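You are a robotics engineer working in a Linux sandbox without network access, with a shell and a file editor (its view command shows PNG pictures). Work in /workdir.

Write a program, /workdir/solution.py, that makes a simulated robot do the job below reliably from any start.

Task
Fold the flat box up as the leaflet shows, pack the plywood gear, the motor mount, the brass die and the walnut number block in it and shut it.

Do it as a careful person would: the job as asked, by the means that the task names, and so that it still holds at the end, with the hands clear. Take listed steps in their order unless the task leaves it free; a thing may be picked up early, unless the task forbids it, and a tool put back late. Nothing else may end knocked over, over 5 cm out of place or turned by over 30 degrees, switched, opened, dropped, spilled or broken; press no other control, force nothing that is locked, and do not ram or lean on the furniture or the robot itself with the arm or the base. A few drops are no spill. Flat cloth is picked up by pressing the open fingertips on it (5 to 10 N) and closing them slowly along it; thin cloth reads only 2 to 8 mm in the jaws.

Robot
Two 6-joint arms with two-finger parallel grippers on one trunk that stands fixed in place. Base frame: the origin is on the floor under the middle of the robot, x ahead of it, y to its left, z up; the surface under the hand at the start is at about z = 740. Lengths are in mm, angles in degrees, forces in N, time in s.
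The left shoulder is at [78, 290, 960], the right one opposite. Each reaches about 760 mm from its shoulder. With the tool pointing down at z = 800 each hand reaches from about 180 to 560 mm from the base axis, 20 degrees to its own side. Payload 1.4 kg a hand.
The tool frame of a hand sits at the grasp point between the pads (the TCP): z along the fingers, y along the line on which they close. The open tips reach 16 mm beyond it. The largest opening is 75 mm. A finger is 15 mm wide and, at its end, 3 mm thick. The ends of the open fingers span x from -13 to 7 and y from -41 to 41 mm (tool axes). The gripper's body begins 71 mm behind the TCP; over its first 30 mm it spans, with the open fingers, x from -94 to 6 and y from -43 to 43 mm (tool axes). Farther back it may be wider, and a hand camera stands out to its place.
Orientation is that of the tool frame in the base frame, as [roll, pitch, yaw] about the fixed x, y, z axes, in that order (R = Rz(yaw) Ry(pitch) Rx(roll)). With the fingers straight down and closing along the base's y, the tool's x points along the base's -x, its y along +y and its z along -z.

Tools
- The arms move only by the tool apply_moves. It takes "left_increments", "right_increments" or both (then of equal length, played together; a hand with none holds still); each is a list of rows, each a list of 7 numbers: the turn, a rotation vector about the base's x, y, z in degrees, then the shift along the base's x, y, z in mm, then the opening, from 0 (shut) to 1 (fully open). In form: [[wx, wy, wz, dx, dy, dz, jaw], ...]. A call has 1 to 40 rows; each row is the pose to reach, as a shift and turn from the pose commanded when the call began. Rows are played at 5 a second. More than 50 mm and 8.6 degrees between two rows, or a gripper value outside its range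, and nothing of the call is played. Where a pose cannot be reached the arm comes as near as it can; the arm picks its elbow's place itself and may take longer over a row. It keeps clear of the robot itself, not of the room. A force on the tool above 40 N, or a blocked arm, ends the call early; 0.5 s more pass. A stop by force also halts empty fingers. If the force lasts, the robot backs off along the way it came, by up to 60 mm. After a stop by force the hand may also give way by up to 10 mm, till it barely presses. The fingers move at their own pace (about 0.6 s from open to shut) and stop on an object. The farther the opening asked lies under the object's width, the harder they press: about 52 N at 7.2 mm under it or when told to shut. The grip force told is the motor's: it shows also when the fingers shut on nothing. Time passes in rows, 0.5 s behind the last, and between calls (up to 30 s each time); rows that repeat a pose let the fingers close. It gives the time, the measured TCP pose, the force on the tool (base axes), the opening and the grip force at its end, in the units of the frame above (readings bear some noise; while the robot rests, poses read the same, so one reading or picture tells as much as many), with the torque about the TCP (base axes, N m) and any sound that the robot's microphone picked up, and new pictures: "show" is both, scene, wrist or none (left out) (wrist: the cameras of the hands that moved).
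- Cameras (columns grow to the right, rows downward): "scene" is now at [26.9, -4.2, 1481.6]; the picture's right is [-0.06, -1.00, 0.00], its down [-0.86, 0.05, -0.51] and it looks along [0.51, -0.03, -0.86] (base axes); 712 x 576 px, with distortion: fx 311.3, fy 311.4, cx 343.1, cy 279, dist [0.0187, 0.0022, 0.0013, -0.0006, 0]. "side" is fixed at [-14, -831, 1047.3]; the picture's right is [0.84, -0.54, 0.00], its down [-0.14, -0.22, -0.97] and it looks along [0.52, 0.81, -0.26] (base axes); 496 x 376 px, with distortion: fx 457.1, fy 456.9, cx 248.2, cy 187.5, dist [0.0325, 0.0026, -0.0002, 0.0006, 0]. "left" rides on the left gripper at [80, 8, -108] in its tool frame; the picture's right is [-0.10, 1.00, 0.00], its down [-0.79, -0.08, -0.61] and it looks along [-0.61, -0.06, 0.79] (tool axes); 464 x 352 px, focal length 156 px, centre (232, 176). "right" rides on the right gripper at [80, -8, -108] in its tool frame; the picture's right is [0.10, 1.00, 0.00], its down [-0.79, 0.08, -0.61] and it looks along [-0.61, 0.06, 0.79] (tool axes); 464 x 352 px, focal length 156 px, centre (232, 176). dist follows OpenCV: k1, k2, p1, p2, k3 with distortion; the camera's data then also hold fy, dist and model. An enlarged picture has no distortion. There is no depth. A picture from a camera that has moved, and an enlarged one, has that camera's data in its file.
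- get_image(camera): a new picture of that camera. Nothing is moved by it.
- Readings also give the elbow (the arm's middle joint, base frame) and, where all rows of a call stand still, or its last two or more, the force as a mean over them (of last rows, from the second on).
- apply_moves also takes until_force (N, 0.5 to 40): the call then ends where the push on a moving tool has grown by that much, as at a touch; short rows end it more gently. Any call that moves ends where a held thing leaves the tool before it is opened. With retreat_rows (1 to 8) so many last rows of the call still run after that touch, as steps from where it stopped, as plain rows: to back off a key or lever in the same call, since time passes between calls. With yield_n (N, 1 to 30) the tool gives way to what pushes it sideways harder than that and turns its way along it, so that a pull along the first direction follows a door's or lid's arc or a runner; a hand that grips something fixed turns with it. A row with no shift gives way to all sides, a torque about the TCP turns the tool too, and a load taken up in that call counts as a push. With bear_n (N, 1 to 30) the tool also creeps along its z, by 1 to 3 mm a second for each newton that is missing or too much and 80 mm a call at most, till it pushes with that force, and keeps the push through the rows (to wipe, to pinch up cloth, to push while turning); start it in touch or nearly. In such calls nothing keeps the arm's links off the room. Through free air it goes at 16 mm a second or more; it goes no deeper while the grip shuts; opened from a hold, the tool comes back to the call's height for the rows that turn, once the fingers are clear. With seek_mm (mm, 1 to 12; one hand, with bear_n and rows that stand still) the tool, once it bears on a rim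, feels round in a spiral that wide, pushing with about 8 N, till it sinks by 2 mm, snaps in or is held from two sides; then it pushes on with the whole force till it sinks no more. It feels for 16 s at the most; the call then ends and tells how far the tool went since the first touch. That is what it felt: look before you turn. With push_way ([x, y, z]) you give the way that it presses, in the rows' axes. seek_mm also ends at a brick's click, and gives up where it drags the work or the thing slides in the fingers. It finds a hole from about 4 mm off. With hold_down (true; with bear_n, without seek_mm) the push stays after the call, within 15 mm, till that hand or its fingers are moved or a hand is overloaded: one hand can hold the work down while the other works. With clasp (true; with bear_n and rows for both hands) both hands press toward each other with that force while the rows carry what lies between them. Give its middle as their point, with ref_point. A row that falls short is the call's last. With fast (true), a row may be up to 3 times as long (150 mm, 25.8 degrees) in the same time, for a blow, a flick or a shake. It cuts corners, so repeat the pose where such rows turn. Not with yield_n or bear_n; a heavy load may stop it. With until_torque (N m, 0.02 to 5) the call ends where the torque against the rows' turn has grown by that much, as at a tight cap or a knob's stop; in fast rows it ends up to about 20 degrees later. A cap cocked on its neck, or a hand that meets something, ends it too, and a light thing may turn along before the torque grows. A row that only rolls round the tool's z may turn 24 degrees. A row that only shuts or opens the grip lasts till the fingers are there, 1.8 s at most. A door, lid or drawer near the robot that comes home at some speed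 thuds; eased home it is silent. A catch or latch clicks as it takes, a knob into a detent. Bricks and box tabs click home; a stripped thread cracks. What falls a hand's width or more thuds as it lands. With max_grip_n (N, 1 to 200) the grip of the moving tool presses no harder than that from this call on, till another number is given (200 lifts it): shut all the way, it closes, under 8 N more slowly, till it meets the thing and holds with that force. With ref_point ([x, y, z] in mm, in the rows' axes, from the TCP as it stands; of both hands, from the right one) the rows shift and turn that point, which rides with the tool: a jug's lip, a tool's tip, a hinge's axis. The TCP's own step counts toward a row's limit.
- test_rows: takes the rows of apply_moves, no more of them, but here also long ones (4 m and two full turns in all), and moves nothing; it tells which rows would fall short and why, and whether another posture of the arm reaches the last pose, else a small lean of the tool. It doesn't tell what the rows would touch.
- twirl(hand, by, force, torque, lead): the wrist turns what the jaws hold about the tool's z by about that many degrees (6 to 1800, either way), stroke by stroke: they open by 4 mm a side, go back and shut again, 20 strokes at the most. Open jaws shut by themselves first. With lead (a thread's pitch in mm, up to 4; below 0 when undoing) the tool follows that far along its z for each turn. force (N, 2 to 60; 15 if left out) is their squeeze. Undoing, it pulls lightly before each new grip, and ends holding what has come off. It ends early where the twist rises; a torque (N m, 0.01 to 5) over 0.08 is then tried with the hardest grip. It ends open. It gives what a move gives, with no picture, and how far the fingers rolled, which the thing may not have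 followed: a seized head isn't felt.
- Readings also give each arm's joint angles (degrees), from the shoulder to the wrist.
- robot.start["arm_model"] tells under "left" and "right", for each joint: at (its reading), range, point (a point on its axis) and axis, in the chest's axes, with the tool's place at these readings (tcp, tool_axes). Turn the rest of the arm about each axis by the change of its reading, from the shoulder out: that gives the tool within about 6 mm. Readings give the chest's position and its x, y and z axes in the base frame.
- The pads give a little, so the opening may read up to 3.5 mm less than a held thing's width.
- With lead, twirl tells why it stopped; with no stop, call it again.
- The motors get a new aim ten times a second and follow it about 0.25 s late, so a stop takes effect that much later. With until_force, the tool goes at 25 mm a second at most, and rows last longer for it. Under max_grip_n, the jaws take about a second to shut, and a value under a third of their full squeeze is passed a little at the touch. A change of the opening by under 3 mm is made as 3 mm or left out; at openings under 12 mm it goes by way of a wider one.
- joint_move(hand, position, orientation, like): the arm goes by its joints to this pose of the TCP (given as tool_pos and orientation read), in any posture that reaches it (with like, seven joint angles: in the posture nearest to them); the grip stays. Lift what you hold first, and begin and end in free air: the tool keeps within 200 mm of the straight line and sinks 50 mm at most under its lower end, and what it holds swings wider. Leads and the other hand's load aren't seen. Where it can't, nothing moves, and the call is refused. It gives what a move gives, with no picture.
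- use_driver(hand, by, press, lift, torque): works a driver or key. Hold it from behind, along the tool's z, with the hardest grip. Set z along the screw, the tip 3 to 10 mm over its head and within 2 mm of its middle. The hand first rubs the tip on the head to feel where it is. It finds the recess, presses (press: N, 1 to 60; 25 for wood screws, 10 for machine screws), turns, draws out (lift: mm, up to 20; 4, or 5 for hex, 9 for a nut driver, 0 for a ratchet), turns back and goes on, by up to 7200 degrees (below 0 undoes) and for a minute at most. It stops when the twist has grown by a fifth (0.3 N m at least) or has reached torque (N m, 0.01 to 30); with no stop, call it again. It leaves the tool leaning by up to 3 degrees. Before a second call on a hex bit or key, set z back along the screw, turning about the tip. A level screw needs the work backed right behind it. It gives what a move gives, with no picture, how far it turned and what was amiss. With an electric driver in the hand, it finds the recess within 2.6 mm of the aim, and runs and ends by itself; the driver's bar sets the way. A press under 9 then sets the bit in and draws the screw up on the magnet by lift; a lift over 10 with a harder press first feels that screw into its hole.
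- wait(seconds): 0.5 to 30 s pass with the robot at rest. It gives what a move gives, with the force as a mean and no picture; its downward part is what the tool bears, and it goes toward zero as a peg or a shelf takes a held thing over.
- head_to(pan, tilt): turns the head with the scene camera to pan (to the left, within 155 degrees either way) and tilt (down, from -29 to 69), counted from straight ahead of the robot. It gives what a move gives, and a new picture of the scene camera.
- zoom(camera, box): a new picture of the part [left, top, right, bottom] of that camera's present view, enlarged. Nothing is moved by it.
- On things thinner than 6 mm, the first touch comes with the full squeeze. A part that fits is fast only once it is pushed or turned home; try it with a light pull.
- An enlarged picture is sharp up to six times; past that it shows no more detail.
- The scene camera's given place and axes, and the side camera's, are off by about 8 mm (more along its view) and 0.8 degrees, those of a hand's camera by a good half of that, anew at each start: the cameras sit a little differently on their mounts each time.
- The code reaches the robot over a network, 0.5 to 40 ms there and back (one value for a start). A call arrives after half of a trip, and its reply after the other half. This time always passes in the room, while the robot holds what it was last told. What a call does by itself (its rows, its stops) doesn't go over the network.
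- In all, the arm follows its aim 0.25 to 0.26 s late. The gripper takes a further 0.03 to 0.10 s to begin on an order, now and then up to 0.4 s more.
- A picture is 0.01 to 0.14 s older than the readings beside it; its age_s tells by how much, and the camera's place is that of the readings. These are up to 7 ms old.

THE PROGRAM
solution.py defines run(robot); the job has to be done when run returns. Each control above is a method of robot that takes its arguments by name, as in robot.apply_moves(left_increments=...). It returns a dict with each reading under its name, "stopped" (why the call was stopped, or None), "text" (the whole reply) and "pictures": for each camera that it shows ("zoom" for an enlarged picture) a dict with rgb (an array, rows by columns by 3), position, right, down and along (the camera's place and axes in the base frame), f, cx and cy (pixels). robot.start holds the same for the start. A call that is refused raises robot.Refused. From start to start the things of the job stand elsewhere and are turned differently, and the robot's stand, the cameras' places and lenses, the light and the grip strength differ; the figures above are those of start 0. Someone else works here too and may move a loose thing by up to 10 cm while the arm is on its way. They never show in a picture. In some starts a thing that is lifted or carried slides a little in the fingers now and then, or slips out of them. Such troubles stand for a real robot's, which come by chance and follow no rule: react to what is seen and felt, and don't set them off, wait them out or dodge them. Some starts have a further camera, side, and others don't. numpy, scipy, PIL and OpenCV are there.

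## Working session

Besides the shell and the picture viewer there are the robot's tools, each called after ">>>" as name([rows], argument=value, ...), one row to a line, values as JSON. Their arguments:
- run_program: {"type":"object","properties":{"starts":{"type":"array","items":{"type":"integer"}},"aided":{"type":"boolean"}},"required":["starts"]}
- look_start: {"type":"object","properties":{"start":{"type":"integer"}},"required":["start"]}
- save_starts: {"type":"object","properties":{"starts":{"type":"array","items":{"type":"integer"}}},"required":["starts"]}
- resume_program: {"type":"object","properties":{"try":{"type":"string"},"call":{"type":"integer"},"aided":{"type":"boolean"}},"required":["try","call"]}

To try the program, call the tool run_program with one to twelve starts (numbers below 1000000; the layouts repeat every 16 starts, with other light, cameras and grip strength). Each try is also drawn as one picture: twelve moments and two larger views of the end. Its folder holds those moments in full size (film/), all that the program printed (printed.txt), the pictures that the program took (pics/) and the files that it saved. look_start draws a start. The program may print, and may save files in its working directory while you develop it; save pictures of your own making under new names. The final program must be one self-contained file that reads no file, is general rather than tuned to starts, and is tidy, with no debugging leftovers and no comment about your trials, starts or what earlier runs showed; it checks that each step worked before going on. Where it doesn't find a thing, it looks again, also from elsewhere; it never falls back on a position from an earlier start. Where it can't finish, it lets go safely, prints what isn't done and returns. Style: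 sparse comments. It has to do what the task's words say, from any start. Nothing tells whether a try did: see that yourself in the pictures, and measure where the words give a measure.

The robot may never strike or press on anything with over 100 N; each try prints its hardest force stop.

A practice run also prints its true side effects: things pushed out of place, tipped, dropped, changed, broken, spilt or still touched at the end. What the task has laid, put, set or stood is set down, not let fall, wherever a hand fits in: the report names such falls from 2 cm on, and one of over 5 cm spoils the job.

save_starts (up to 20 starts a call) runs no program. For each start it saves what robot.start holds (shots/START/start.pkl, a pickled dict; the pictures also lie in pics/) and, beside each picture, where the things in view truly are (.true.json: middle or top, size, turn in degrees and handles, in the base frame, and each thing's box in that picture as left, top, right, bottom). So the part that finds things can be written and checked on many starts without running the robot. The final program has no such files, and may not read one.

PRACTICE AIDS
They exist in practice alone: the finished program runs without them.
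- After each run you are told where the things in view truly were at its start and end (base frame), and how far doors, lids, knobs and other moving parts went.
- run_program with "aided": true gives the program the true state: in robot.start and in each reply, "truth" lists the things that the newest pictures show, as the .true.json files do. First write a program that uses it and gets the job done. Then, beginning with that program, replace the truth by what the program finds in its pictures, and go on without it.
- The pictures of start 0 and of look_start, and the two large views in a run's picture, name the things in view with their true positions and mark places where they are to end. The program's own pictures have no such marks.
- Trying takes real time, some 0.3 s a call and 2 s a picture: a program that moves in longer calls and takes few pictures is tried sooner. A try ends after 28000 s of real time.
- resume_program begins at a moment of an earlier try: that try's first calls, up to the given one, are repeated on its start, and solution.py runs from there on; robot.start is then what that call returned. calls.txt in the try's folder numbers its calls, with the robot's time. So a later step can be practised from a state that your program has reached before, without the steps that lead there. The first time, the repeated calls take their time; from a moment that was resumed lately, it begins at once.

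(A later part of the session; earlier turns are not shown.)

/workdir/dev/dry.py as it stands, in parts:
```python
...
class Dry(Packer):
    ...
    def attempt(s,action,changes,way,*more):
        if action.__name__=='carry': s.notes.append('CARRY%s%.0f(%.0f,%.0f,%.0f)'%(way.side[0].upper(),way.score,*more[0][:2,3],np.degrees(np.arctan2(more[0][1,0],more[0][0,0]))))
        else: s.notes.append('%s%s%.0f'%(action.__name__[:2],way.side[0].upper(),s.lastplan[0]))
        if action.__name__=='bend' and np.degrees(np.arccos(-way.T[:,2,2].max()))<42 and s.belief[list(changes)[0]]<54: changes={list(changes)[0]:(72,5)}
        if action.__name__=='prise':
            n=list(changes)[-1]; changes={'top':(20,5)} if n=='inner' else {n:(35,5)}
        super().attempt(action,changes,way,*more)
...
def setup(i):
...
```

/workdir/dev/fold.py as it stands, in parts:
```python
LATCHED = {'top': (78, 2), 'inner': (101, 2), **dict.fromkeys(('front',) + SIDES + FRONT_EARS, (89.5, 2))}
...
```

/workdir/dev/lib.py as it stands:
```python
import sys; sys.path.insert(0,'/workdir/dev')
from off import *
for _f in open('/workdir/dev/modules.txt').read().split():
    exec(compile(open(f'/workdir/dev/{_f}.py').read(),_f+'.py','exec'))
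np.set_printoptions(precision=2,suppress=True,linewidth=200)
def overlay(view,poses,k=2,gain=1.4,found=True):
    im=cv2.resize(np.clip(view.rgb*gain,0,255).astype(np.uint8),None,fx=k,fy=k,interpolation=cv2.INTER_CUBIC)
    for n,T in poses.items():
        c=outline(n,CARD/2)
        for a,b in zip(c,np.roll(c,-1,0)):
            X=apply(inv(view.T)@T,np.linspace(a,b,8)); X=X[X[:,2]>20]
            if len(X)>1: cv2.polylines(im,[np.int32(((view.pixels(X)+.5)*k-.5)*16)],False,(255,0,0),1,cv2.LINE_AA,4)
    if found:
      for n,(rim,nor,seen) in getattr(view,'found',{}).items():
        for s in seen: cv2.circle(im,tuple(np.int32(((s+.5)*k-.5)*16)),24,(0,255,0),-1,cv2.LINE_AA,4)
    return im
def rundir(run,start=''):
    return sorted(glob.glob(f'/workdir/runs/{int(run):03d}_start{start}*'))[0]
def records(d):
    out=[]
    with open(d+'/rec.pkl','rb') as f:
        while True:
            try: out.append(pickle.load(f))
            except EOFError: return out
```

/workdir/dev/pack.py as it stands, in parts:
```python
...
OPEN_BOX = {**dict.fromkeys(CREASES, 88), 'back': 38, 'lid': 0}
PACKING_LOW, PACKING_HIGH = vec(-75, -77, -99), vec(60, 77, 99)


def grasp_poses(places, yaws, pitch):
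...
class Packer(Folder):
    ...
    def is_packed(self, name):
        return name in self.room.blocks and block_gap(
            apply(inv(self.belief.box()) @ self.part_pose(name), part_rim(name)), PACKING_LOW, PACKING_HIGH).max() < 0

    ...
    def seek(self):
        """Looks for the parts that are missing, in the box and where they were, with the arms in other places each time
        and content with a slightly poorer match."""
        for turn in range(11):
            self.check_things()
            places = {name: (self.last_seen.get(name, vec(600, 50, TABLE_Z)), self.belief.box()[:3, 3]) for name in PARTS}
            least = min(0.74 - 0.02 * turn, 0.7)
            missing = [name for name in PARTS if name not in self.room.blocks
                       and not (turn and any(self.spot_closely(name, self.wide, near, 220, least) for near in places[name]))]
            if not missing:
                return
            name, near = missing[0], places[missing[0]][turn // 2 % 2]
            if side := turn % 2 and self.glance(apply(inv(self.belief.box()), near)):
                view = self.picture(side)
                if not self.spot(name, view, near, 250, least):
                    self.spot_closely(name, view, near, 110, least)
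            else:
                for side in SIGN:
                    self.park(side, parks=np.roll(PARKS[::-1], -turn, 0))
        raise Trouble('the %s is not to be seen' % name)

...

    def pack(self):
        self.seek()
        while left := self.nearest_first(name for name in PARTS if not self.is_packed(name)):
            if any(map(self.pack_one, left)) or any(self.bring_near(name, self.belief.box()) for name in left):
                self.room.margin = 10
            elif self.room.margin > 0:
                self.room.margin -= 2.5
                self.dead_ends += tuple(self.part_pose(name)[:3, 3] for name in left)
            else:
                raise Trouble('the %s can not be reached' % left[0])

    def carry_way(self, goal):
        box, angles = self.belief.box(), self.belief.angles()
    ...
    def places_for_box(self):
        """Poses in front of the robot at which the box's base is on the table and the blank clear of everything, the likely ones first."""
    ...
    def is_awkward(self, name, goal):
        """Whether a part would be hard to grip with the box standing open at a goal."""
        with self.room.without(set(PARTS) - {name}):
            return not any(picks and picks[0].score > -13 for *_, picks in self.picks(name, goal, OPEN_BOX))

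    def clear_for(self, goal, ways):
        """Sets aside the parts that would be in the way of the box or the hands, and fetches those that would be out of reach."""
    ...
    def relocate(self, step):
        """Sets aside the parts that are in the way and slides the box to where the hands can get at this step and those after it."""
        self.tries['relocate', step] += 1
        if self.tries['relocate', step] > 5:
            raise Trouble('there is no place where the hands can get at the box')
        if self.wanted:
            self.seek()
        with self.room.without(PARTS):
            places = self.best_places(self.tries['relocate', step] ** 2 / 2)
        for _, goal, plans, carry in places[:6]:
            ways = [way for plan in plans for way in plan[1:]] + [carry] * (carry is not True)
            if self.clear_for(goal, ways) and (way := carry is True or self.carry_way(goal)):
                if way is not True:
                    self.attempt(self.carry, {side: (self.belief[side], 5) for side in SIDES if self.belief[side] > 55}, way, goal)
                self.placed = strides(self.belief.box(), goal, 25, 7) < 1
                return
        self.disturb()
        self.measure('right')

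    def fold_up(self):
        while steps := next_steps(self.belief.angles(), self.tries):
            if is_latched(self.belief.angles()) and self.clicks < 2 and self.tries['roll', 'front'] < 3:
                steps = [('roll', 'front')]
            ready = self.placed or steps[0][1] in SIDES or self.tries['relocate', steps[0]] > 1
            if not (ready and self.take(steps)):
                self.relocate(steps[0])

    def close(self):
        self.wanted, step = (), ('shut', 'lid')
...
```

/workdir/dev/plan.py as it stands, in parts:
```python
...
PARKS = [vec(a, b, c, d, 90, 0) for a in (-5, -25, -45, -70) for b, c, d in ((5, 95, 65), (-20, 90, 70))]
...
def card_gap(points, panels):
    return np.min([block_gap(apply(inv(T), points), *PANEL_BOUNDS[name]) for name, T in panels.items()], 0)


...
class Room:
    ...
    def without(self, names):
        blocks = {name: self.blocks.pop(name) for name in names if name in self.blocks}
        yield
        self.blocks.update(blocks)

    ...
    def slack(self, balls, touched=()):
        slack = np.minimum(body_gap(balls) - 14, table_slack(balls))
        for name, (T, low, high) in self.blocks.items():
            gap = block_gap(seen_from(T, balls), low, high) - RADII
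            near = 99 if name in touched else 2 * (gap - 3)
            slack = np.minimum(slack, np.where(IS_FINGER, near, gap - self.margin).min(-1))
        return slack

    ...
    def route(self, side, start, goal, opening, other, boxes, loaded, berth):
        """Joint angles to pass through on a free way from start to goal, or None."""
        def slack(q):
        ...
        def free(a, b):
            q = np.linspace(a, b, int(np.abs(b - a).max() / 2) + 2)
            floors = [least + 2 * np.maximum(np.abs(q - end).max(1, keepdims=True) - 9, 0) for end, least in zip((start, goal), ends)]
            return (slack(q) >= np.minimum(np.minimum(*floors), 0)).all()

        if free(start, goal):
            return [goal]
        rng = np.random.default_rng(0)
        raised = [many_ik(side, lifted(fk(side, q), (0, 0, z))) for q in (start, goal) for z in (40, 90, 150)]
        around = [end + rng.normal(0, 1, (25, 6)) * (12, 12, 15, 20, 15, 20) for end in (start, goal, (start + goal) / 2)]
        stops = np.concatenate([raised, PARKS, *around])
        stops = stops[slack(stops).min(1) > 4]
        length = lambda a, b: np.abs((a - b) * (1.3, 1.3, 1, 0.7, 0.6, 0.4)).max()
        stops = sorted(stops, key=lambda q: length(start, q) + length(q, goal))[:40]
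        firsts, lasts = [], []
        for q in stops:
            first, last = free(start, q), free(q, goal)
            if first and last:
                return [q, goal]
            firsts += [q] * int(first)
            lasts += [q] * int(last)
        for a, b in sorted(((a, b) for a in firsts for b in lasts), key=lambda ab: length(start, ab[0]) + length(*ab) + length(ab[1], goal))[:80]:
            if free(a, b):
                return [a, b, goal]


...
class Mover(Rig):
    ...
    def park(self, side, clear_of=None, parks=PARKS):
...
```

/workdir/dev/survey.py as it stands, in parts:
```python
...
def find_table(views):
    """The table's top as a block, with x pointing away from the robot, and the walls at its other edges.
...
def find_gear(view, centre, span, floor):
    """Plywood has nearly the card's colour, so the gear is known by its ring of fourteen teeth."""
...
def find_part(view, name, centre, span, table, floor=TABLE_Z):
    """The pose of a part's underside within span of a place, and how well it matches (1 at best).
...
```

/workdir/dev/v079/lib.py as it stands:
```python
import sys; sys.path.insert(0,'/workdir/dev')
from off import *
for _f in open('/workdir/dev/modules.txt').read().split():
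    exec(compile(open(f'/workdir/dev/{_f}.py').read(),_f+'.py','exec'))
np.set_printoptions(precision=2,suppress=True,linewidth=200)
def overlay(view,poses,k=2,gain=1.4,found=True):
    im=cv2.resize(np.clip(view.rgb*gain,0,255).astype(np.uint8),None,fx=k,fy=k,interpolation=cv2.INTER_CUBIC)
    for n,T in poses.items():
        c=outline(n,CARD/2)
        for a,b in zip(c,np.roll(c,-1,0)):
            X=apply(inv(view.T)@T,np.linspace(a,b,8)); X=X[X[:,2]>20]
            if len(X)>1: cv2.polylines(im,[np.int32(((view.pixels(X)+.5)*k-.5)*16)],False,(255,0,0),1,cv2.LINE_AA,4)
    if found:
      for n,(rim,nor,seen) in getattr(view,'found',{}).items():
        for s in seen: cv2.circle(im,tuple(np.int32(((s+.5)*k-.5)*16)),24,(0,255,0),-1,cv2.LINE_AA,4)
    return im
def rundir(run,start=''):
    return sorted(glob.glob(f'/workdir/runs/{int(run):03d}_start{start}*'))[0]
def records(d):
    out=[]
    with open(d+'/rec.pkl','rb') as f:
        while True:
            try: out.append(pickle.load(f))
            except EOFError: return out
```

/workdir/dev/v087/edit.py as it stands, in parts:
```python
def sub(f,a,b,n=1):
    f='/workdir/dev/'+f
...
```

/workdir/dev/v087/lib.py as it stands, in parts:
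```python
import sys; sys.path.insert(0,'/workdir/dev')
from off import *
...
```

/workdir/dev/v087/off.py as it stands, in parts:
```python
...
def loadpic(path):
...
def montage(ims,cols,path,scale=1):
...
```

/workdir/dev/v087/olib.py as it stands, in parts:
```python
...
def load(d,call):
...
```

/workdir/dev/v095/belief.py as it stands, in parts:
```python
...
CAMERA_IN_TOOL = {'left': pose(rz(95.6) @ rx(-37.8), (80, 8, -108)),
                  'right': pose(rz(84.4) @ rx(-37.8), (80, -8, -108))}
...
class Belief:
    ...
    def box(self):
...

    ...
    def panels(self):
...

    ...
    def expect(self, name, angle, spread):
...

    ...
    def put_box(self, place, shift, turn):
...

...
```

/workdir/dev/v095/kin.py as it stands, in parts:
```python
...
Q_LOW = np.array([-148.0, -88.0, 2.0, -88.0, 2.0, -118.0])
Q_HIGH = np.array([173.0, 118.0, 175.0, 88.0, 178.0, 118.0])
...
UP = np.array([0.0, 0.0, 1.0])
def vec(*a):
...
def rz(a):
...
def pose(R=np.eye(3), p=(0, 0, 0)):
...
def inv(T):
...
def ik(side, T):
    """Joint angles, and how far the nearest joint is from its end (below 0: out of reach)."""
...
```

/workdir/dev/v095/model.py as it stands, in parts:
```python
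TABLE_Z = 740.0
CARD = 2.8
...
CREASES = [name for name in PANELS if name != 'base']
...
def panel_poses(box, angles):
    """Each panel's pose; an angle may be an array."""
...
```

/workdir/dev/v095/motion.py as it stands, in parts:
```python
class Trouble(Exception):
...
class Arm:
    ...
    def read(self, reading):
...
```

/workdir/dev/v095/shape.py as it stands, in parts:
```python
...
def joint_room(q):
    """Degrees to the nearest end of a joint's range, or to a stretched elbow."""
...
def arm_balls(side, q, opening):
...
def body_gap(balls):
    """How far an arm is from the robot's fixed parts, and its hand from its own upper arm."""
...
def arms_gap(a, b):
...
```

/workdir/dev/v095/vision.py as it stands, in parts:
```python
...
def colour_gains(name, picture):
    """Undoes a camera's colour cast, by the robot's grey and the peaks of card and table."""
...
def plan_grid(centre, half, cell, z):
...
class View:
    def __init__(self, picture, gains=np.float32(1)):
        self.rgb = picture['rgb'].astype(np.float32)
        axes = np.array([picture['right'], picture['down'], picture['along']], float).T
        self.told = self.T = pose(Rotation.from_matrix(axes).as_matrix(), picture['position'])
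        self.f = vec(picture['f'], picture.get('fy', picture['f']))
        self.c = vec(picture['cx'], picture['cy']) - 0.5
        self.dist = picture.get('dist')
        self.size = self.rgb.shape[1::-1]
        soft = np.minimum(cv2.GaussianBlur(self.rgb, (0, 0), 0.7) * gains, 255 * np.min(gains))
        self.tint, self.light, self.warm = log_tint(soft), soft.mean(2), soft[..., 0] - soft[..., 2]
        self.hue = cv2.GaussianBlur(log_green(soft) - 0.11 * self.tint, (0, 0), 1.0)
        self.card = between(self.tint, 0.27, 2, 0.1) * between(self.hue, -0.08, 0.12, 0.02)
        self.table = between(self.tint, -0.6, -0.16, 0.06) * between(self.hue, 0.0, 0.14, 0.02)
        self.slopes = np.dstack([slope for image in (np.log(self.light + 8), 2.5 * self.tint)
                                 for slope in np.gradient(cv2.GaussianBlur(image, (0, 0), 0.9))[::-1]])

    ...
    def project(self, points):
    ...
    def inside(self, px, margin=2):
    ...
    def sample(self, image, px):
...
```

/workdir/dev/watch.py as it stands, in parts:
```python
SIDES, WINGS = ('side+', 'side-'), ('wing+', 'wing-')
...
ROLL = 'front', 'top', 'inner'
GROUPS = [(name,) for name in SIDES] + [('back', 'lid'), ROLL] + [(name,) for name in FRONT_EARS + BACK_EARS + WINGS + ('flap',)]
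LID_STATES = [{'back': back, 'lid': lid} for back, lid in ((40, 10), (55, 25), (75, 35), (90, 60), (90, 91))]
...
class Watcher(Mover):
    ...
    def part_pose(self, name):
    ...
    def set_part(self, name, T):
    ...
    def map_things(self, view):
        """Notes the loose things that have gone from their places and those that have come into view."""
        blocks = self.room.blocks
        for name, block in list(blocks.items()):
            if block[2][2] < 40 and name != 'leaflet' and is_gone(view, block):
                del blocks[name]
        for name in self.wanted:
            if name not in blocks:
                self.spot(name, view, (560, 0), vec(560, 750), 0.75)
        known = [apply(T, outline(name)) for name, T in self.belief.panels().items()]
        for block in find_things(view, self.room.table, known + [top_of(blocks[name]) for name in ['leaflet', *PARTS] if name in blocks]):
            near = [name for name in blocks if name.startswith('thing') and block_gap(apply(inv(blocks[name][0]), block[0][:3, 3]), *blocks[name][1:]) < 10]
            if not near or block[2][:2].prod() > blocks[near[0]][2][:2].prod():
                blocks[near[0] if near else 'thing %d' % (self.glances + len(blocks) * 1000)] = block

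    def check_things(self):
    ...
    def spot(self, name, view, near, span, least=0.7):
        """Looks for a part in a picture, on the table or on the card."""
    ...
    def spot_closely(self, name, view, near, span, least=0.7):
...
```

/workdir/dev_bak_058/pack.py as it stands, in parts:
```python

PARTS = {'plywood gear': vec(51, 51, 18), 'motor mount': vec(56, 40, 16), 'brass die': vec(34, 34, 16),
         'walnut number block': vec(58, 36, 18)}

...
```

View /workdir/runs/097_start184/film.png

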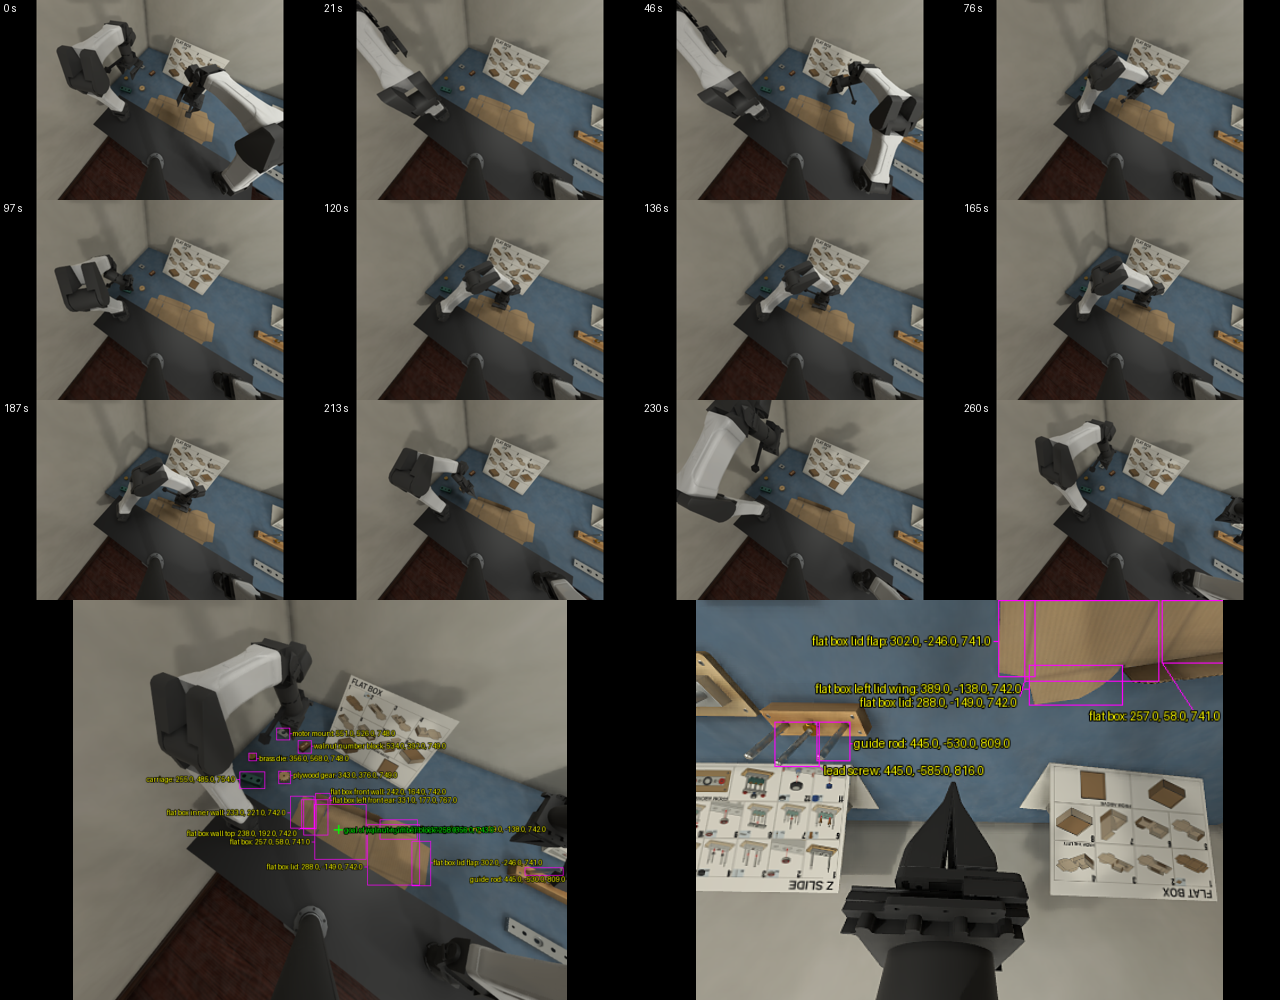

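View /workdir/runs/097_start186/film.png

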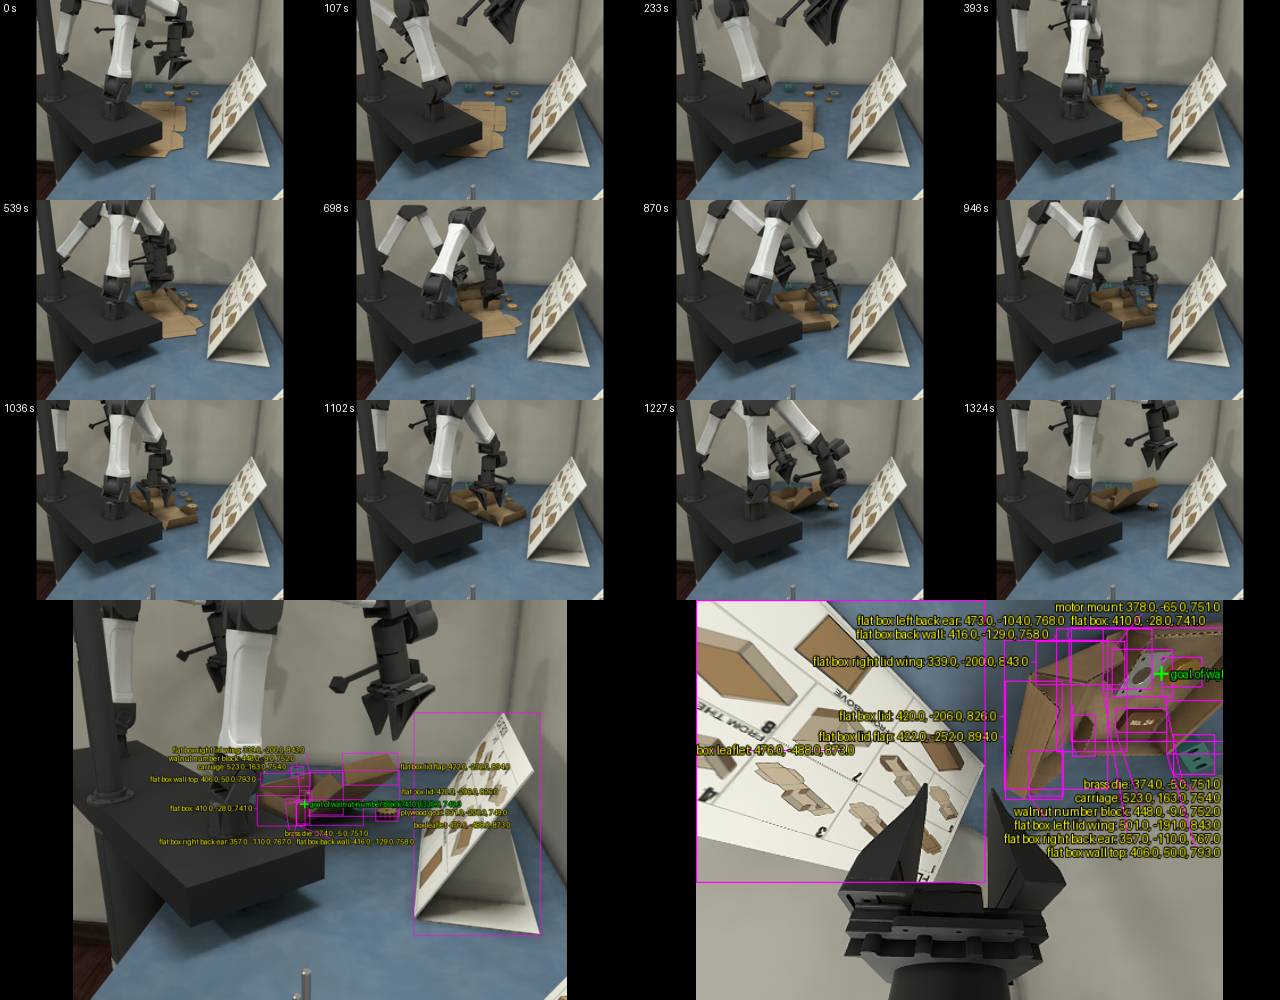

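```bash
cd /workdir/dev; export OMP_NUM_THREADS=1 OPENBLAS_NUM_THREADS=1; cat i1.py; sed -n 60,90p dry.py; grep -n "def find_gear" -A62 survey.py; ls ../runs/097_start184/pics | tail -42 | grep png | tr '\n' ' '
cat > j1.py <<'E'
from dry import *
import json
w=setup(1)
w.belief.put_box((315,5,58),.1,.1); w.belief.expect('side-',84,1)
c=json.load(open('../runs/097_start161/pics/146_left.json'))
C=pose(np.c_[c['right'],c['down'],c['along']],c['position'])
T=C@inv(CAMERA_IN_TOOL['left']); q=ik('left',T)[0]; print(T[:3,3],q,joint_room(q),Q_LOW,Q_HIGH)
b=arm_balls('left',q,0); print('body',body_gap(b),'room',w.room.slack(b))
for rp in PARKS[::-1][:2]+PARKS[:1]:
    o=arm_balls('right',rp,0); print('arms',arms_gap(b,o))
    t=time.time(); print([w.room.route('left',q,p,0,o,w.belief.panels(),None,0) is not None for p in PARKS],time.time()-t)
for p in PARKS[::3]:
    qs=np.linspace(q,p,12); bb=arm_balls('left',qs,0); print(p,np.round(body_gap(bb)),np.round(joint_room(qs)))
E
timeout 60 python3 j1.py
```

```text
from lib import *
d='/workdir/runs/095_start172/pics/'
g={n:colour_gains(n,loadpic(d+f'000_{n}.png')) for n in ('scene','left','right')}
V=lambda f,c:View(loadpic(d+f+'.png'),g[c])
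views=[V(f,'scene') for f in ('000_scene','005_scene','031_scene','059_scene')]
table,walls=find_table(views)
p=vec(647,228,740); print('inset',-block_gap(apply(inv(table[0]),p),*table[1:]))
ims=[]
for f,c in (('005_scene','scene'),('059_scene','scene'),('089_zoom','scene'),('095_zoom','scene'),('100_zoom','scene'),('092_left','left'),('136_left','left')):
    v=V(f,c); T,s=find_part(v,'motor mount',p,100,table); print(f,T[:2,3],rotvec(T[:3,:3])[2].round(),round(s,2), 'inset',-block_gap(apply(inv(table[0]),T[:3,3]),*table[1:]))
    grid=plan_grid(T[:2,3],70,1,756); px=v.project(grid); m=block_gap(apply(inv(table[0]),grid),*table[1:])<2
    like=between(v.tint,-0.18,0.25,0.1)*between(v.hue,-0.05,0.06,0.025); light=v.sample(v.light,px)+1
    im=v.sample(like,px)*light/cv2.dilate(cv2.blur(light,(5,5)),np.ones((24,24),np.uint8))*m
    g3=lambda a:np.uint8(np.clip(np.dstack([a]*3),0,1)*255)
    ims+=[np.uint8(np.clip(v.sample(v.rgb,px)*1.5,0,255)),g3(im),g3((v.sample(v.tint,px)+0.3)/0.7)]
    t=v.sample(v.tint,px); print('   tint mount',np.median(t[55:85,55:85][im[55:85,55:85]>0.4]) if (im[55:85,55:85]>0.4).any() else None,'wall',np.median(t[~m]))
montage(ims,6,'/tmp/b.png',1.6)
    def spot_closely(s,*a): return True
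    def seek(s):
        for n in PARTS:
            if n not in s.room.blocks: s.set_part(n,pose(p=s.last_seen[n]))
    def best_places(s,*a):
        t=time.time(); r=super().best_places(*a); print('   places %.0fs'%(time.time()-t),[(round(a),len(p)) for a,b,p,c in r[:4]],flush=True); return r
def setup(i):
    w=Dry(Fake(i)); w.notes=[]; tr=truth(i); b=w.belief; b.x[:56]=0
    b.put_box((*tr['flat box']['centre'][:2],tr['flat box']['yaw']-90),0.1,0.1)
    b.observe(w.wide,PANELS,(20,10,6,4,3)); w.wanted=(); w.map_room([w.wide]); w.wanted=tuple(PARTS)
    for n in list(w.room.blocks):
        if n.startswith('thing') and w.room.blocks[n][0][1,3]>-350: del w.room.blocks[n]
    known={0:(640,270,40),6:(594,233,56),13:(640,230,50),14:(598,163,56),5:(559,198,56),2:(523,163,56),4:(523,92,56)}
    for n,t in tr.items():
        if n in PARTS: w.set_part(n,pose(rz(t['yaw']*(PARTS[n][0]!=PARTS[n][1])),(*t['centre'][:2],TABLE_Z)))
    c=tr.get('carriage')
    if c: c=(*c['centre'][:2],c['yaw'])
    elif i in (6,14,5,2,4): c=known[i]
    else:
        th=[t for t in find_things(w.wide,w.room.table,[]) if max(t[2][:2])>40 and t[0][1,3]>0 and w.wide.sample(w.wide.hue,w.wide.project(apply(t[0],[(14,0,28),(0,14,28)]))).max()>0.12]
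        c=(*th[0][0][:2,3],np.degrees(np.arctan2(th[0][0][1,0],th[0][0][0,0]))+90*(th[0][2][1]>th[0][2][0])) if th else known.get(i)
    if c: w.room.blocks['thing']=pose(rz(c[2]),(*c[:2],TABLE_Z)),vec(-55,-23,0),vec(55,23,28)
    return w
VERB=0
if __name__=='__main__':
    VERB='v' in sys.argv
    for i in [int(a) for a in sys.argv[1:] if a.isdigit()]:
        t0=time.time(); w=setup(i); print('==',i,w.belief['box'].round(),flush=True)
        try:
            for side in ('left','right'): assert w.park(side,parks=PARKS[::-1])
            w.fold_up(); w.pack(); w.close(); w.leave()
103:def find_gear(view, centre, span, floor):
104-    """Plywood has nearly the card's colour, so the gear is known by its ring of fourteen teeth."""
105-    for span, cell in ((span, 2), (6, 1)):
106-        patch = plan_grid((0, 0), 28, cell, 0) @ (1, 1j, 0)
107-        grid = plan_grid(centre[:2], span + 28, cell, floor + PARTS['plywood gear'][2])
108-        light = np.log(view.sample(view.light, view.project(grid)) + 8)
109-        fine = np.clip(light - cv2.GaussianBlur(light, (0, 0), 3.5 / cell), -0.2, 0.2)
110-        ring = np.exp(-((np.abs(patch) - 23.7) / 2.3) ** 2)
111-        wave = ring * np.exp(14j * np.angle(patch))
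112-        even, odd, power = (cv2.matchTemplate(image, np.float32(weights / ring.sum()), cv2.TM_CCORR)
113-                            for image, weights in ((fine, wave.real), (fine, wave.imag), (fine ** 2, ring)))
114-        score = 1.6 * np.hypot(even, odd) / np.sqrt(power + 2e-4)
115-        i, j = np.unravel_index(score.argmax(), score.shape)
116-        centre = grid[i + len(patch) // 2, j + len(patch) // 2]
117-    return pose(p=(*centre[:2], floor)), score[i, j]
118-
119-
120-def match_before_wall(image, template, clear):
121-    """Matches the mount where the grey wall may lie behind it: round its outline only the clear table counts, and its bore must show."""
122-    def weigh(values, weights):
123-        return cv2.matchTemplate(np.float32(values), np.float32(weights), cv2.TM_CCORR)
124-
125-    whole = ndimage.binary_fill_holes(template > 0.2)
126-    radius = np.hypot(*(np.indices(template.shape) - len(template) // 2)) * 74 / len(template)
127-    count, total, squares = (weigh(image ** k * clear, ~whole) + weigh(image ** k, whole) for k in range(3))
128-    spread = (squares - total ** 2 / count + 1) * ((template ** 2).sum() - template.sum() ** 2 / count)
129-    bore, rim = (weigh(image, ring / ring.sum()) for ring in (radius < 8, np.abs(radius - 15) < 2.5))
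130-    return (weigh(image, template) - total * template.sum() / count) / np.sqrt(spread) * np.clip((rim - bore) / 0.25, 0, 1)
131-
132-
133-def find_part(view, name, centre, span, table, floor=TABLE_Z):
134-    """The pose of a part's underside within span of a place, and how well it matches (1 at best).
135-    Much else is grey, so the mount has to fit more closely, and the walls beyond the table are left out."""
136-    if name == 'plywood gear':
137-        return find_gear(view, centre, span, floor)
138-    size, colours = PARTS[name], PART_COLOURS[name]
139-    like = between(view.tint, *colours[:2], 0.1) * between(view.hue, *colours[2:], 0.025)
140-    best = 0, 0, *centre[:2]
141-    step = 180 if name in ROUND else 12
142-    yaws, lean = np.arange(0, 180, step), np.zeros(2)
143-    for span, cell in ((span, 2), (6, 1)):
144-        patch = plan_grid((0, 0), np.hypot(*size[:2]) / 2 + 3, cell, 0)
145-        grid = plan_grid(best[2:], span + patch.max(), cell, floor + size[2])
146-        px = view.project(grid)
147-        light = view.sample(view.light, px) + 1
148-        image = view.sample(like, px) * light / cv2.dilate(cv2.blur(light, (5, 5)), np.ones((24 // cell,) * 2, np.uint8))
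149-        behind = grid + (grid - view.T[:3, 3]) * size[2] / (view.T[2, 3] - floor - size[2])
150-        within, clear = (block_gap(apply(inv(table[0]), points), *table[1:]) < most for points, most in ((grid, 2), (behind, -10)))
151-        best = (-np.inf,)
152-        for yaw in yaws:
153-            top, *sides = (part_face(name, (patch - np.r_[k * lean, 0]) @ rz(yaw)) for k in (0, 0.3, 0.6, 0.9))
154-            template = np.float32(np.maximum(top, 0.4 * np.max(sides, 0)))
155-            score = cv2.matchTemplate(image * within, template, cv2.TM_CCOEFF_NORMED)
156-            if name == 'motor mount' and not clear.all():
157-                score = np.maximum(score, match_before_wall(image, template, clear))
158-            score *= np.clip(cv2.matchTemplate(image * within, template, cv2.TM_CCORR) / template.sum() / 0.4, 0, 1)
159-            i, j = np.unravel_index(score.argmax(), score.shape)
160-            best = max(best, (score[i, j], yaw, *grid[i + len(patch) // 2, j + len(patch) // 2, :2]))
161-        ray = view.T[:3, 3] - (*best[2:], floor + size[2])
162-        yaws, lean = best[1] + np.linspace(-0.7, 0.7, 9) * step, ray[:2] / (ray[2] + size[2]) * size[2]
163-    return pose(rz(best[1]), (*best[2:], floor)), 1 - (1 - best[0]) * (2.1 if name == 'motor mount' else 1)
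131_left.png 132_zoom.png 133_scene.png 134_zoom.png 135_zoom.png 138_scene.png 139_zoom.png 140_zoom.png 142_left.png 143_zoom.png 144_scene.png 145_zoom.png 146_zoom.png 149_scene.png 150_zoom.png 151_zoom.png 153_left.png 154_zoom.png 155_scene.png 156_zoom.png 157_zoom.png [102.74 110.41 925.41] [124.21 -20.23 150.49  57.62 130.8  -92.27] 24.514797504579036 [-148.  -88.    2.  -88.    2. -118.] [173. 118. 175.  88. 178. 118.]
body 28.01896949234674 room 14.018969492346741
arms 284.9583288341141
[False, False, False, False, False, False, False, False] 8.29757833480835
arms 357.47506979564
[False, False, False, False, False, False, False, False] 8.218953847885132
arms 332.52900468985797
[False, False, False, False, False, False, False, False] 8.276020526885986
[-5.  5. 95. 65. 90.  0.] [ 28.  11. -11.  35.  79.  96. 105.  97.  92.  91.  95. 104.] [25. 30. 29. 28. 28. 27. 26. 26. 25. 24. 24. 23.]
[-25. -20.  90.  70.  90.   0.] [ 28.  10.   5.  59.  78.  90. 108. 100.  95.  93.  95.  97.] [25. 29. 28. 27. 26. 25. 24. 23. 21. 20. 19. 18.]
[-70.   5.  95.  65.  90.   0.] [ 28.   3.  36.  70.  83. 104. 105.  96.  91.  91.  95. 104.] [25. 30. 29. 28. 28. 27. 26. 26. 25. 24. 24. 23.]
```

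```bash
cd /workdir/dev; export OMP_NUM_THREADS=1 OPENBLAS_NUM_THREADS=1
cat > j2.py <<'E'
from lib import *
import glob,os
d='/workdir/runs/097_start184/pics/'
g={n:colour_gains(n,loadpic(d+f'000_{n}.png')) for n in ('scene','left','right')}
V=lambda f,c:View(loadpic(d+f+'.png'),g[c])
p=vec(343,376,740); ims=[]
for f in sorted(glob.glob(d+'*.png')):
    f=os.path.basename(f)[:-4]
    if 'side' in f or 'right' in f: continue
    pic=loadpic(d+f+'.png'); c='scene' if pic['position'][2]>1400 else 'left'
    v=View(pic,g[c])
    if not v.inside(v.project(p[None]),5)[0]: continue
    T,s=find_gear(v,p,30,740); print(f,c,T[:2,3].round(),round(float(s),2),end=' | ')
    if c=='scene' or s>0.5: ims.append(np.uint8(np.clip(v.sample(v.rgb,v.project(plan_grid(p[:2],70,1,756)))*1.5,0,255)))
montage(ims[:40],10,'/tmp/b.png',1)
E
timeout 60 python3 j2.py
```

```text
000_left left [336. 378.] 0.91 | 000_scene scene [348. 374.] 0.66 | 005_scene scene [348. 374.] 0.67 | 006_zoom scene [348. 374.] 0.55 | 031_scene scene [348. 374.] 0.64 | 032_zoom scene [348. 374.] 0.55 | 036_left left [334. 371.] 0.93 | 039_left left [332. 369.] 0.94 | 041_left left [317. 365.] 0.7 | 054_left left [340. 380.] 0.94 | 058_scene scene [330. 404.] 0.25 | 059_zoom scene [368. 358.] 0.42 | 060_scene scene [322. 383.] 0.24 | 070_zoom scene [377. 354.] 0.35 | 071_scene scene [368. 407.] 0.21 | 080_zoom scene [366. 383.] 0.36 | 081_scene scene [366. 364.] 0.18 | 090_zoom scene [365. 346.] 0.34 | 091_scene scene [359. 379.] 0.16 | 099_zoom scene [365. 345.] 0.36 | 100_scene scene [362. 403.] 0.19 | 101_scene scene [362. 402.] 0.19 | 105_scene scene [348. 374.] 0.66 | 107_zoom scene [348. 374.] 1.0 | 111_scene scene [348. 374.] 0.64 | 113_zoom scene [348. 374.] 1.0 | 116_scene scene [348. 374.] 0.65 | 118_zoom scene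 [348. 374.] 1.0 | 120_left left [315. 406.] 0.4 | 122_scene scene [346. 372.] 0.21 | 124_zoom scene [346. 373.] 0.5 | 127_scene scene [348. 374.] 0.66 | 129_zoom scene [348. 374.] 1.0 | 133_scene scene [348. 374.] 0.64 | 135_zoom scene [348. 374.] 1.0 | 138_scene scene [348. 374.] 0.67 | 140_zoom scene [348. 374.] 1.0 | 144_scene scene [348. 374.] 0.65 | 146_zoom scene [348. 374.] 1.0 | 149_scene scene [348. 374.] 0.65 | 151_zoom scene [348. 374.] 1.0 | 155_scene scene [348. 374.] 0.64 | 157_zoom scene [348. 374.] 1.0 | 
```

```bash
cd /workdir/dev; export OMP_NUM_THREADS=1 OPENBLAS_NUM_THREADS=1
cp plan.py plan_v7.bak; cp pack.py pack_v7.bak; cp watch.py watch_v7.bak; cp fold.py fold_v7.bak
python3 - <<'E'
from edit import sub
sub('plan.py','''        around = [end + rng.normal(0, 1, (25, 6)) * (12, 12, 15, 20, 15, 20) for end in (start, goal, (start + goal) / 2)]
        stops = np.concatenate([raised, PARKS, *around])
        stops = stops[slack(stops).min(1) > 4]
        length = lambda a, b: np.abs((a - b) * (1.3, 1.3, 1, 0.7, 0.6, 0.4)).max()
        stops = sorted(stops, key=lambda q: length(start, q) + length(q, goal))[:40]
        firsts, lasts = [], []
        for q in stops:
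            first, last = free(start, q), free(q, goal)
            if first and last:
                return [q, goal]
            firsts += [q] * int(first)
            lasts += [q] * int(last)
        for a, b in sorted(((a, b) for a in firsts for b in lasts), key=lambda ab: length(start, ab[0]) + length(*ab) + length(ab[1], goal))[:80]:
            if free(a, b):
                return [a, b, goal]
''','''        around = [end + rng.normal(0, 1, (25, 6)) * (12, 12, 15, 20, 15, 20) for end in (start, goal, (start + goal) / 2)]
        unbent = [end + turn * np.eye(6)[:5] for end in (start, goal) for turn in (-50, -25, 25)]
        length = lambda a, b: np.abs((a - b) * (1.3, 1.3, 1, 0.7, 0.6, 0.4)).max()
        firsts, lasts = [], []
        for stops in map(np.concatenate, ([raised, PARKS, *around], unbent)):
            for q in sorted(stops[slack(stops).min(1) > 4], key=lambda q: length(start, q) + length(q, goal))[:40]:
                first, last = free(start, q), free(q, goal)
                if first and last:
                    return [q, goal]
                firsts += [q] * int(first)
                lasts += [q] * int(last)
            for a, b in sorted(((a, b) for a in firsts for b in lasts), key=lambda ab: length(start, ab[0]) + length(*ab) + length(ab[1], goal))[:80]:
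                if free(a, b):
                    return [a, b, goal]
''')
E
cat >> j1.py <<'E'
r=w.room.route('left',q,PARKS[0],0,o,w.belief.panels(),None,0); print(np.round(r))
print([w.room.route('left',q,p,0,o,w.belief.panels(),None,25) is not None for p in PARKS[:2]])
E
cat lib.py | head -12; timeout 60 python3 j1.py
```

```text
import sys; sys.path.insert(0,'/workdir/dev')
from off import *
for _f in open('/workdir/dev/modules.txt').read().split():
    exec(compile(open(f'/workdir/dev/{_f}.py').read(),_f+'.py','exec'))
np.set_printoptions(precision=2,suppress=True,linewidth=200)
def overlay(view,poses,k=2,gain=1.4,found=True):
    im=cv2.resize(np.clip(view.rgb*gain,0,255).astype(np.uint8),None,fx=k,fy=k,interpolation=cv2.INTER_CUBIC)
    for n,T in poses.items():
        c=outline(n,CARD/2)
        for a,b in zip(c,np.roll(c,-1,0)):
            X=apply(inv(view.T)@T,np.linspace(a,b,8)); X=X[X[:,2]>20]
            if len(X)>1: cv2.polylines(im,[np.int32(((view.pixels(X)+.5)*k-.5)*16)],False,(255,0,0),1,cv2.LINE_AA,4)
[102.74 110.41 925.41] [124.21 -20.23 150.49  57.62 130.8  -92.27] 24.514797504579036 [-148.  -88.    2.  -88.    2. -118.] [173. 118. 175.  88. 178. 118.]
body 28.01896949234674 room 14.018969492346741
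arms 284.9583288341141
[True, True, True, True, True, True, True, True] 9.065412998199463
arms 357.47506979564
[True, True, True, True, True, True, True, True] 8.96933364868164
arms 332.52900468985797
[True, True, True, True, True, True, True, True] 8.994453430175781
[-5.  5. 95. 65. 90.  0.] [ 28.  11. -11.  35.  79.  96. 105.  97.  92.  91.  95. 104.] [25. 30. 29. 28. 28. 27. 26. 26. 25. 24. 24. 23.]
[-25. -20.  90.  70.  90.   0.] [ 28.  10.   5.  59.  78.  90. 108. 100.  95.  93.  95.  97.] [25. 29. 28. 27. 26. 25. 24. 23. 21. 20. 19. 18.]
[-70.   5.  95.  65.  90.   0.] [ 28.   3.  36.  70.  83. 104. 105.  96.  91.  91.  95. 104.] [25. 30. 29. 28. 28. 27. 26. 26. 25. 24. 24. 23.]
[[124. -45. 150.  58. 131. -92.]
 [ -5.   5.  95.  65.  90.   0.]]
[False, False]
```

View /tmp/b.png

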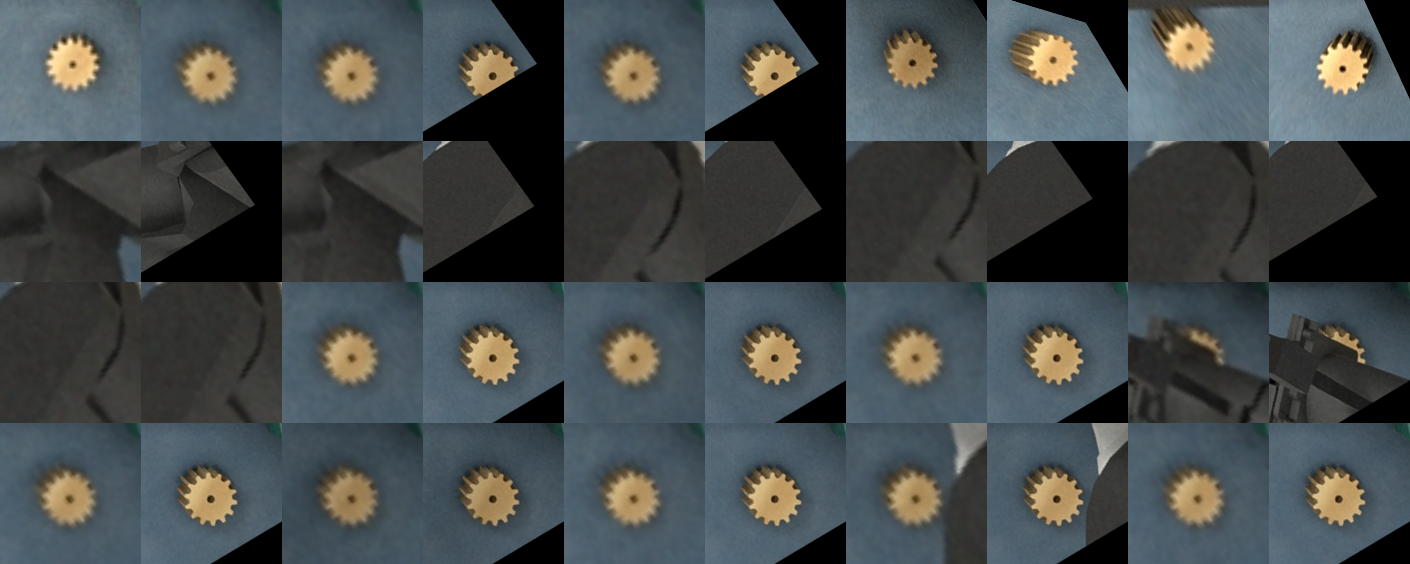

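```bash
cd /workdir/dev; export OMP_NUM_THREADS=1 OPENBLAS_NUM_THREADS=1
python3 - <<'E'
from edit import sub
sub('watch.py','''GROUPS = [(name,)''','''WHOLE_TABLE = vec(560, 0, TABLE_Z), vec(560, 750)
GROUPS = [(name,)''')
sub('watch.py',"self.spot(name, view, (560, 0), vec(560, 750), 0.75)","self.spot(name, view, *WHOLE_TABLE, 0.75)")
sub('pack.py','''PACKING_LOW, PACKING_HIGH''','''SEARCH_TILES = [vec(x, y, TABLE_Z) for y in (400, 0, -400) for x in (350, 700)]
PACKING_LOW, PACKING_HIGH''') if False else None
s=open('pack.py').read()
s=s.replace("PACKING_LOW, PACKING_HIGH = vec(-75, -77, -99), vec(60, 77, 99)\n","PACKING_LOW, PACKING_HIGH = vec(-75, -77, -99), vec(60, 77, 99)\nSEARCH_TILES = [vec(x, y, TABLE_Z) for y in (400, 0, -400) for x in (350, 700)]\n")
open('pack.py','w').write(s)
sub('pack.py','''        """Looks for the parts that are missing, in the box and where they were, with the arms in other places each time
        and content with a slightly poorer match."""
        for turn in range(11):
            self.check_things()
            places = {name: (self.last_seen.get(name, vec(600, 50, TABLE_Z)), self.belief.box()[:3, 3]) for name in PARTS}
            least = min(0.74 - 0.02 * turn, 0.7)
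            missing = [name for name in PARTS if name not in self.room.blocks
                       and not (turn and any(self.spot_closely(name, self.wide, near, 220, least) for near in places[name]))]
''','''        """Looks for the parts that are missing: where they were, in the box, at what is most like them and all over the table,
        with the arms in other places each time and content with a slightly poorer match."""
        for turn in range(13):
            self.check_things()
            likest = {name: find_part(self.wide, name, *WHOLE_TABLE, self.room.table)[0][:3, 3] for name in PARTS if name not in self.room.blocks}
            places = {name: (self.last_seen.get(name, like), self.belief.box()[:3, 3], like, SEARCH_TILES[turn % 6]) for name, like in likest.items()}
            least = np.clip(0.74 - 0.02 * turn, 0.54, 0.7)
            missing = [name for name in places if not (turn and any(self.spot_closely(name, self.wide, near, 220, least) for near in places[name]))]
''')
sub('pack.py','''    def pack(self):
        self.seek()
''','''    def uncover(self, name):
        """Slides the box, with what is packed in it, to where it leaves room to grip a part."""
        self.tries['uncover', name] += 1
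        if self.tries['uncover', name] > 3:
            return False
        here, angles, above = self.belief.box(), self.belief.angles(), self.part_pose(name)[:3, 3] + 70 * UP
        packed = {other: inv(here) @ self.part_pose(other) for other in PARTS if self.is_packed(other)}
        with self.room.without(packed):
            goals = [goal for goal in self.places_for_box()[:300] if card_gap(above, panel_poses(goal, angles)) > 85]
            moves = ((self.carry_way(goal), goal) for goal in goals[:25] if not self.is_awkward(name, goal))
            if move := next((move for move in moves if move[0]), None):
                self.move_box(*move)
        for other, T in packed.items():
            self.set_part(other, self.belief.box() @ T)
        return bool(move)

    def move_box(self, way, goal):
        self.attempt(self.carry, {side: (self.belief[side], 5) for side in SIDES if self.belief[side] > 55}, way, goal)

    def pack(self):
        self.seek()
''')
sub('pack.py','''            else:
                raise Trouble('the %s can not be reached' % left[0])
''','''            else:
                self.room.margin, self.dead_ends = 10, ()
                if not any(map(self.uncover, left)):
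                    raise Trouble('the %s can not be reached' % left[0])
                self.seek()
''')
sub('pack.py','''                    self.attempt(self.carry, {side: (self.belief[side], 5) for side in SIDES if self.belief[side] > 55}, way, goal)
                self.placed''','''                    self.move_box(way, goal)
                self.placed''')
sub('pack.py','''                steps = [('roll', 'front')]
            ready''','''                steps = [('roll', 'front')]
            if steps[0] == ('lift', 'back') and not self.tries['clear']:  # the box creeps, and the raised lid would cover what lies beside it
                self.tries['clear'] += 1
                self.seek()
                self.clear_for(self.belief.box(), [])
            ready''')
E
cat > j3.py <<'E'
from dry import *
import dry
mode=sys.argv[1]
w=setup(10)
w.belief.put_box((410,-28,93),.1,.1)
A={**dict.fromkeys(CREASES,88),**{k:v[0] for k,v in LATCHED.items()},'back':38 if mode=='a' else 0,'lid':1,'wing+':92,'wing-':92}
for n,a in A.items(): w.belief.expect(n,a,1)
P={'plywood gear':(531,-200,0),'motor mount':(378,-65,3),'brass die':(374,-5,0),'walnut number block':(448,-9,3)}
if mode!='a': P.update({'motor mount':(560,-90,3),'brass die':(560,0,0),'walnut number block':(560,80,3)})
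for n,p in P.items(): w.set_part(n,pose(rz(p[2]),(*p[:2],TABLE_Z+(CARD if p[0]<500 else 0))))
w.placed=True; w.clicks=2
for side in ('left','right'): w.park(side,parks=PARKS[::-1])
t=time.time()
try:
    w.fold_up(); print(w.notes,time.time()-t,flush=True); w.pack(); print(w.notes,time.time()-t,flush=True); w.close()
except Trouble as e: print('TROUBLE',e)
print(mode,w.notes,time.time()-t)
E
cat > j4.py <<'E'
from lib import *
d='/workdir/runs/097_start184/pics/'
g=colour_gains('scene',loadpic(d+'000_scene.png'))
views=[View(loadpic(d+f+'.png'),g) for f in ('000_scene','005_scene','031_scene','111_scene')]
table,_=find_table(views)
for n in PARTS:
    t=time.time(); T,s=find_part(views[-1],n,*WHOLE_TABLE,table); print(n,T[:3,3],round(float(s),2),round(time.time()-t,1))
E
(timeout 100 python3 j3.py a > /tmp/j3a 2>&1 &  timeout 100 python3 j3.py b > /tmp/j3b 2>&1 & timeout 60 python3 j4.py; wait); cat /tmp/j3a /tmp/j3b; nproc
```

```text
plywood gear [348. 374. 740.] 0.64 0.1
motor mount [562. 524. 740.] 0.82 1.1
brass die [ 462. -637.  740.] 0.42 0.2
walnut number block [539. 386. 740.] 0.71 0.4
[] 2.2172927856445312e-05
['rakegearR-13', 'rakegearR-10', 'CARRYL16(380,-60,80)', 'pkR8/9'] 29.112839460372925
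a ['rakegearR-13', 'rakegearR-10', 'CARRYL16(380,-60,80)', 'pkR8/9', 'shR27'] 30.975358247756958
['gearR8>(254,-196)', 'liR25', 'swR5'] 2.6835739612579346
['gearR8>(254,-196)', 'liR25', 'swR5', 'pkR13/16', 'pkR6/12', 'pkL3/12', 'pkL4/11'] 4.881351470947266
b ['gearR8>(254,-196)', 'liR25', 'swR5', 'pkR13/16', 'pkR6/12', 'pkL3/12', 'pkL4/11', 'shR27'] 6.631544589996338
1
```

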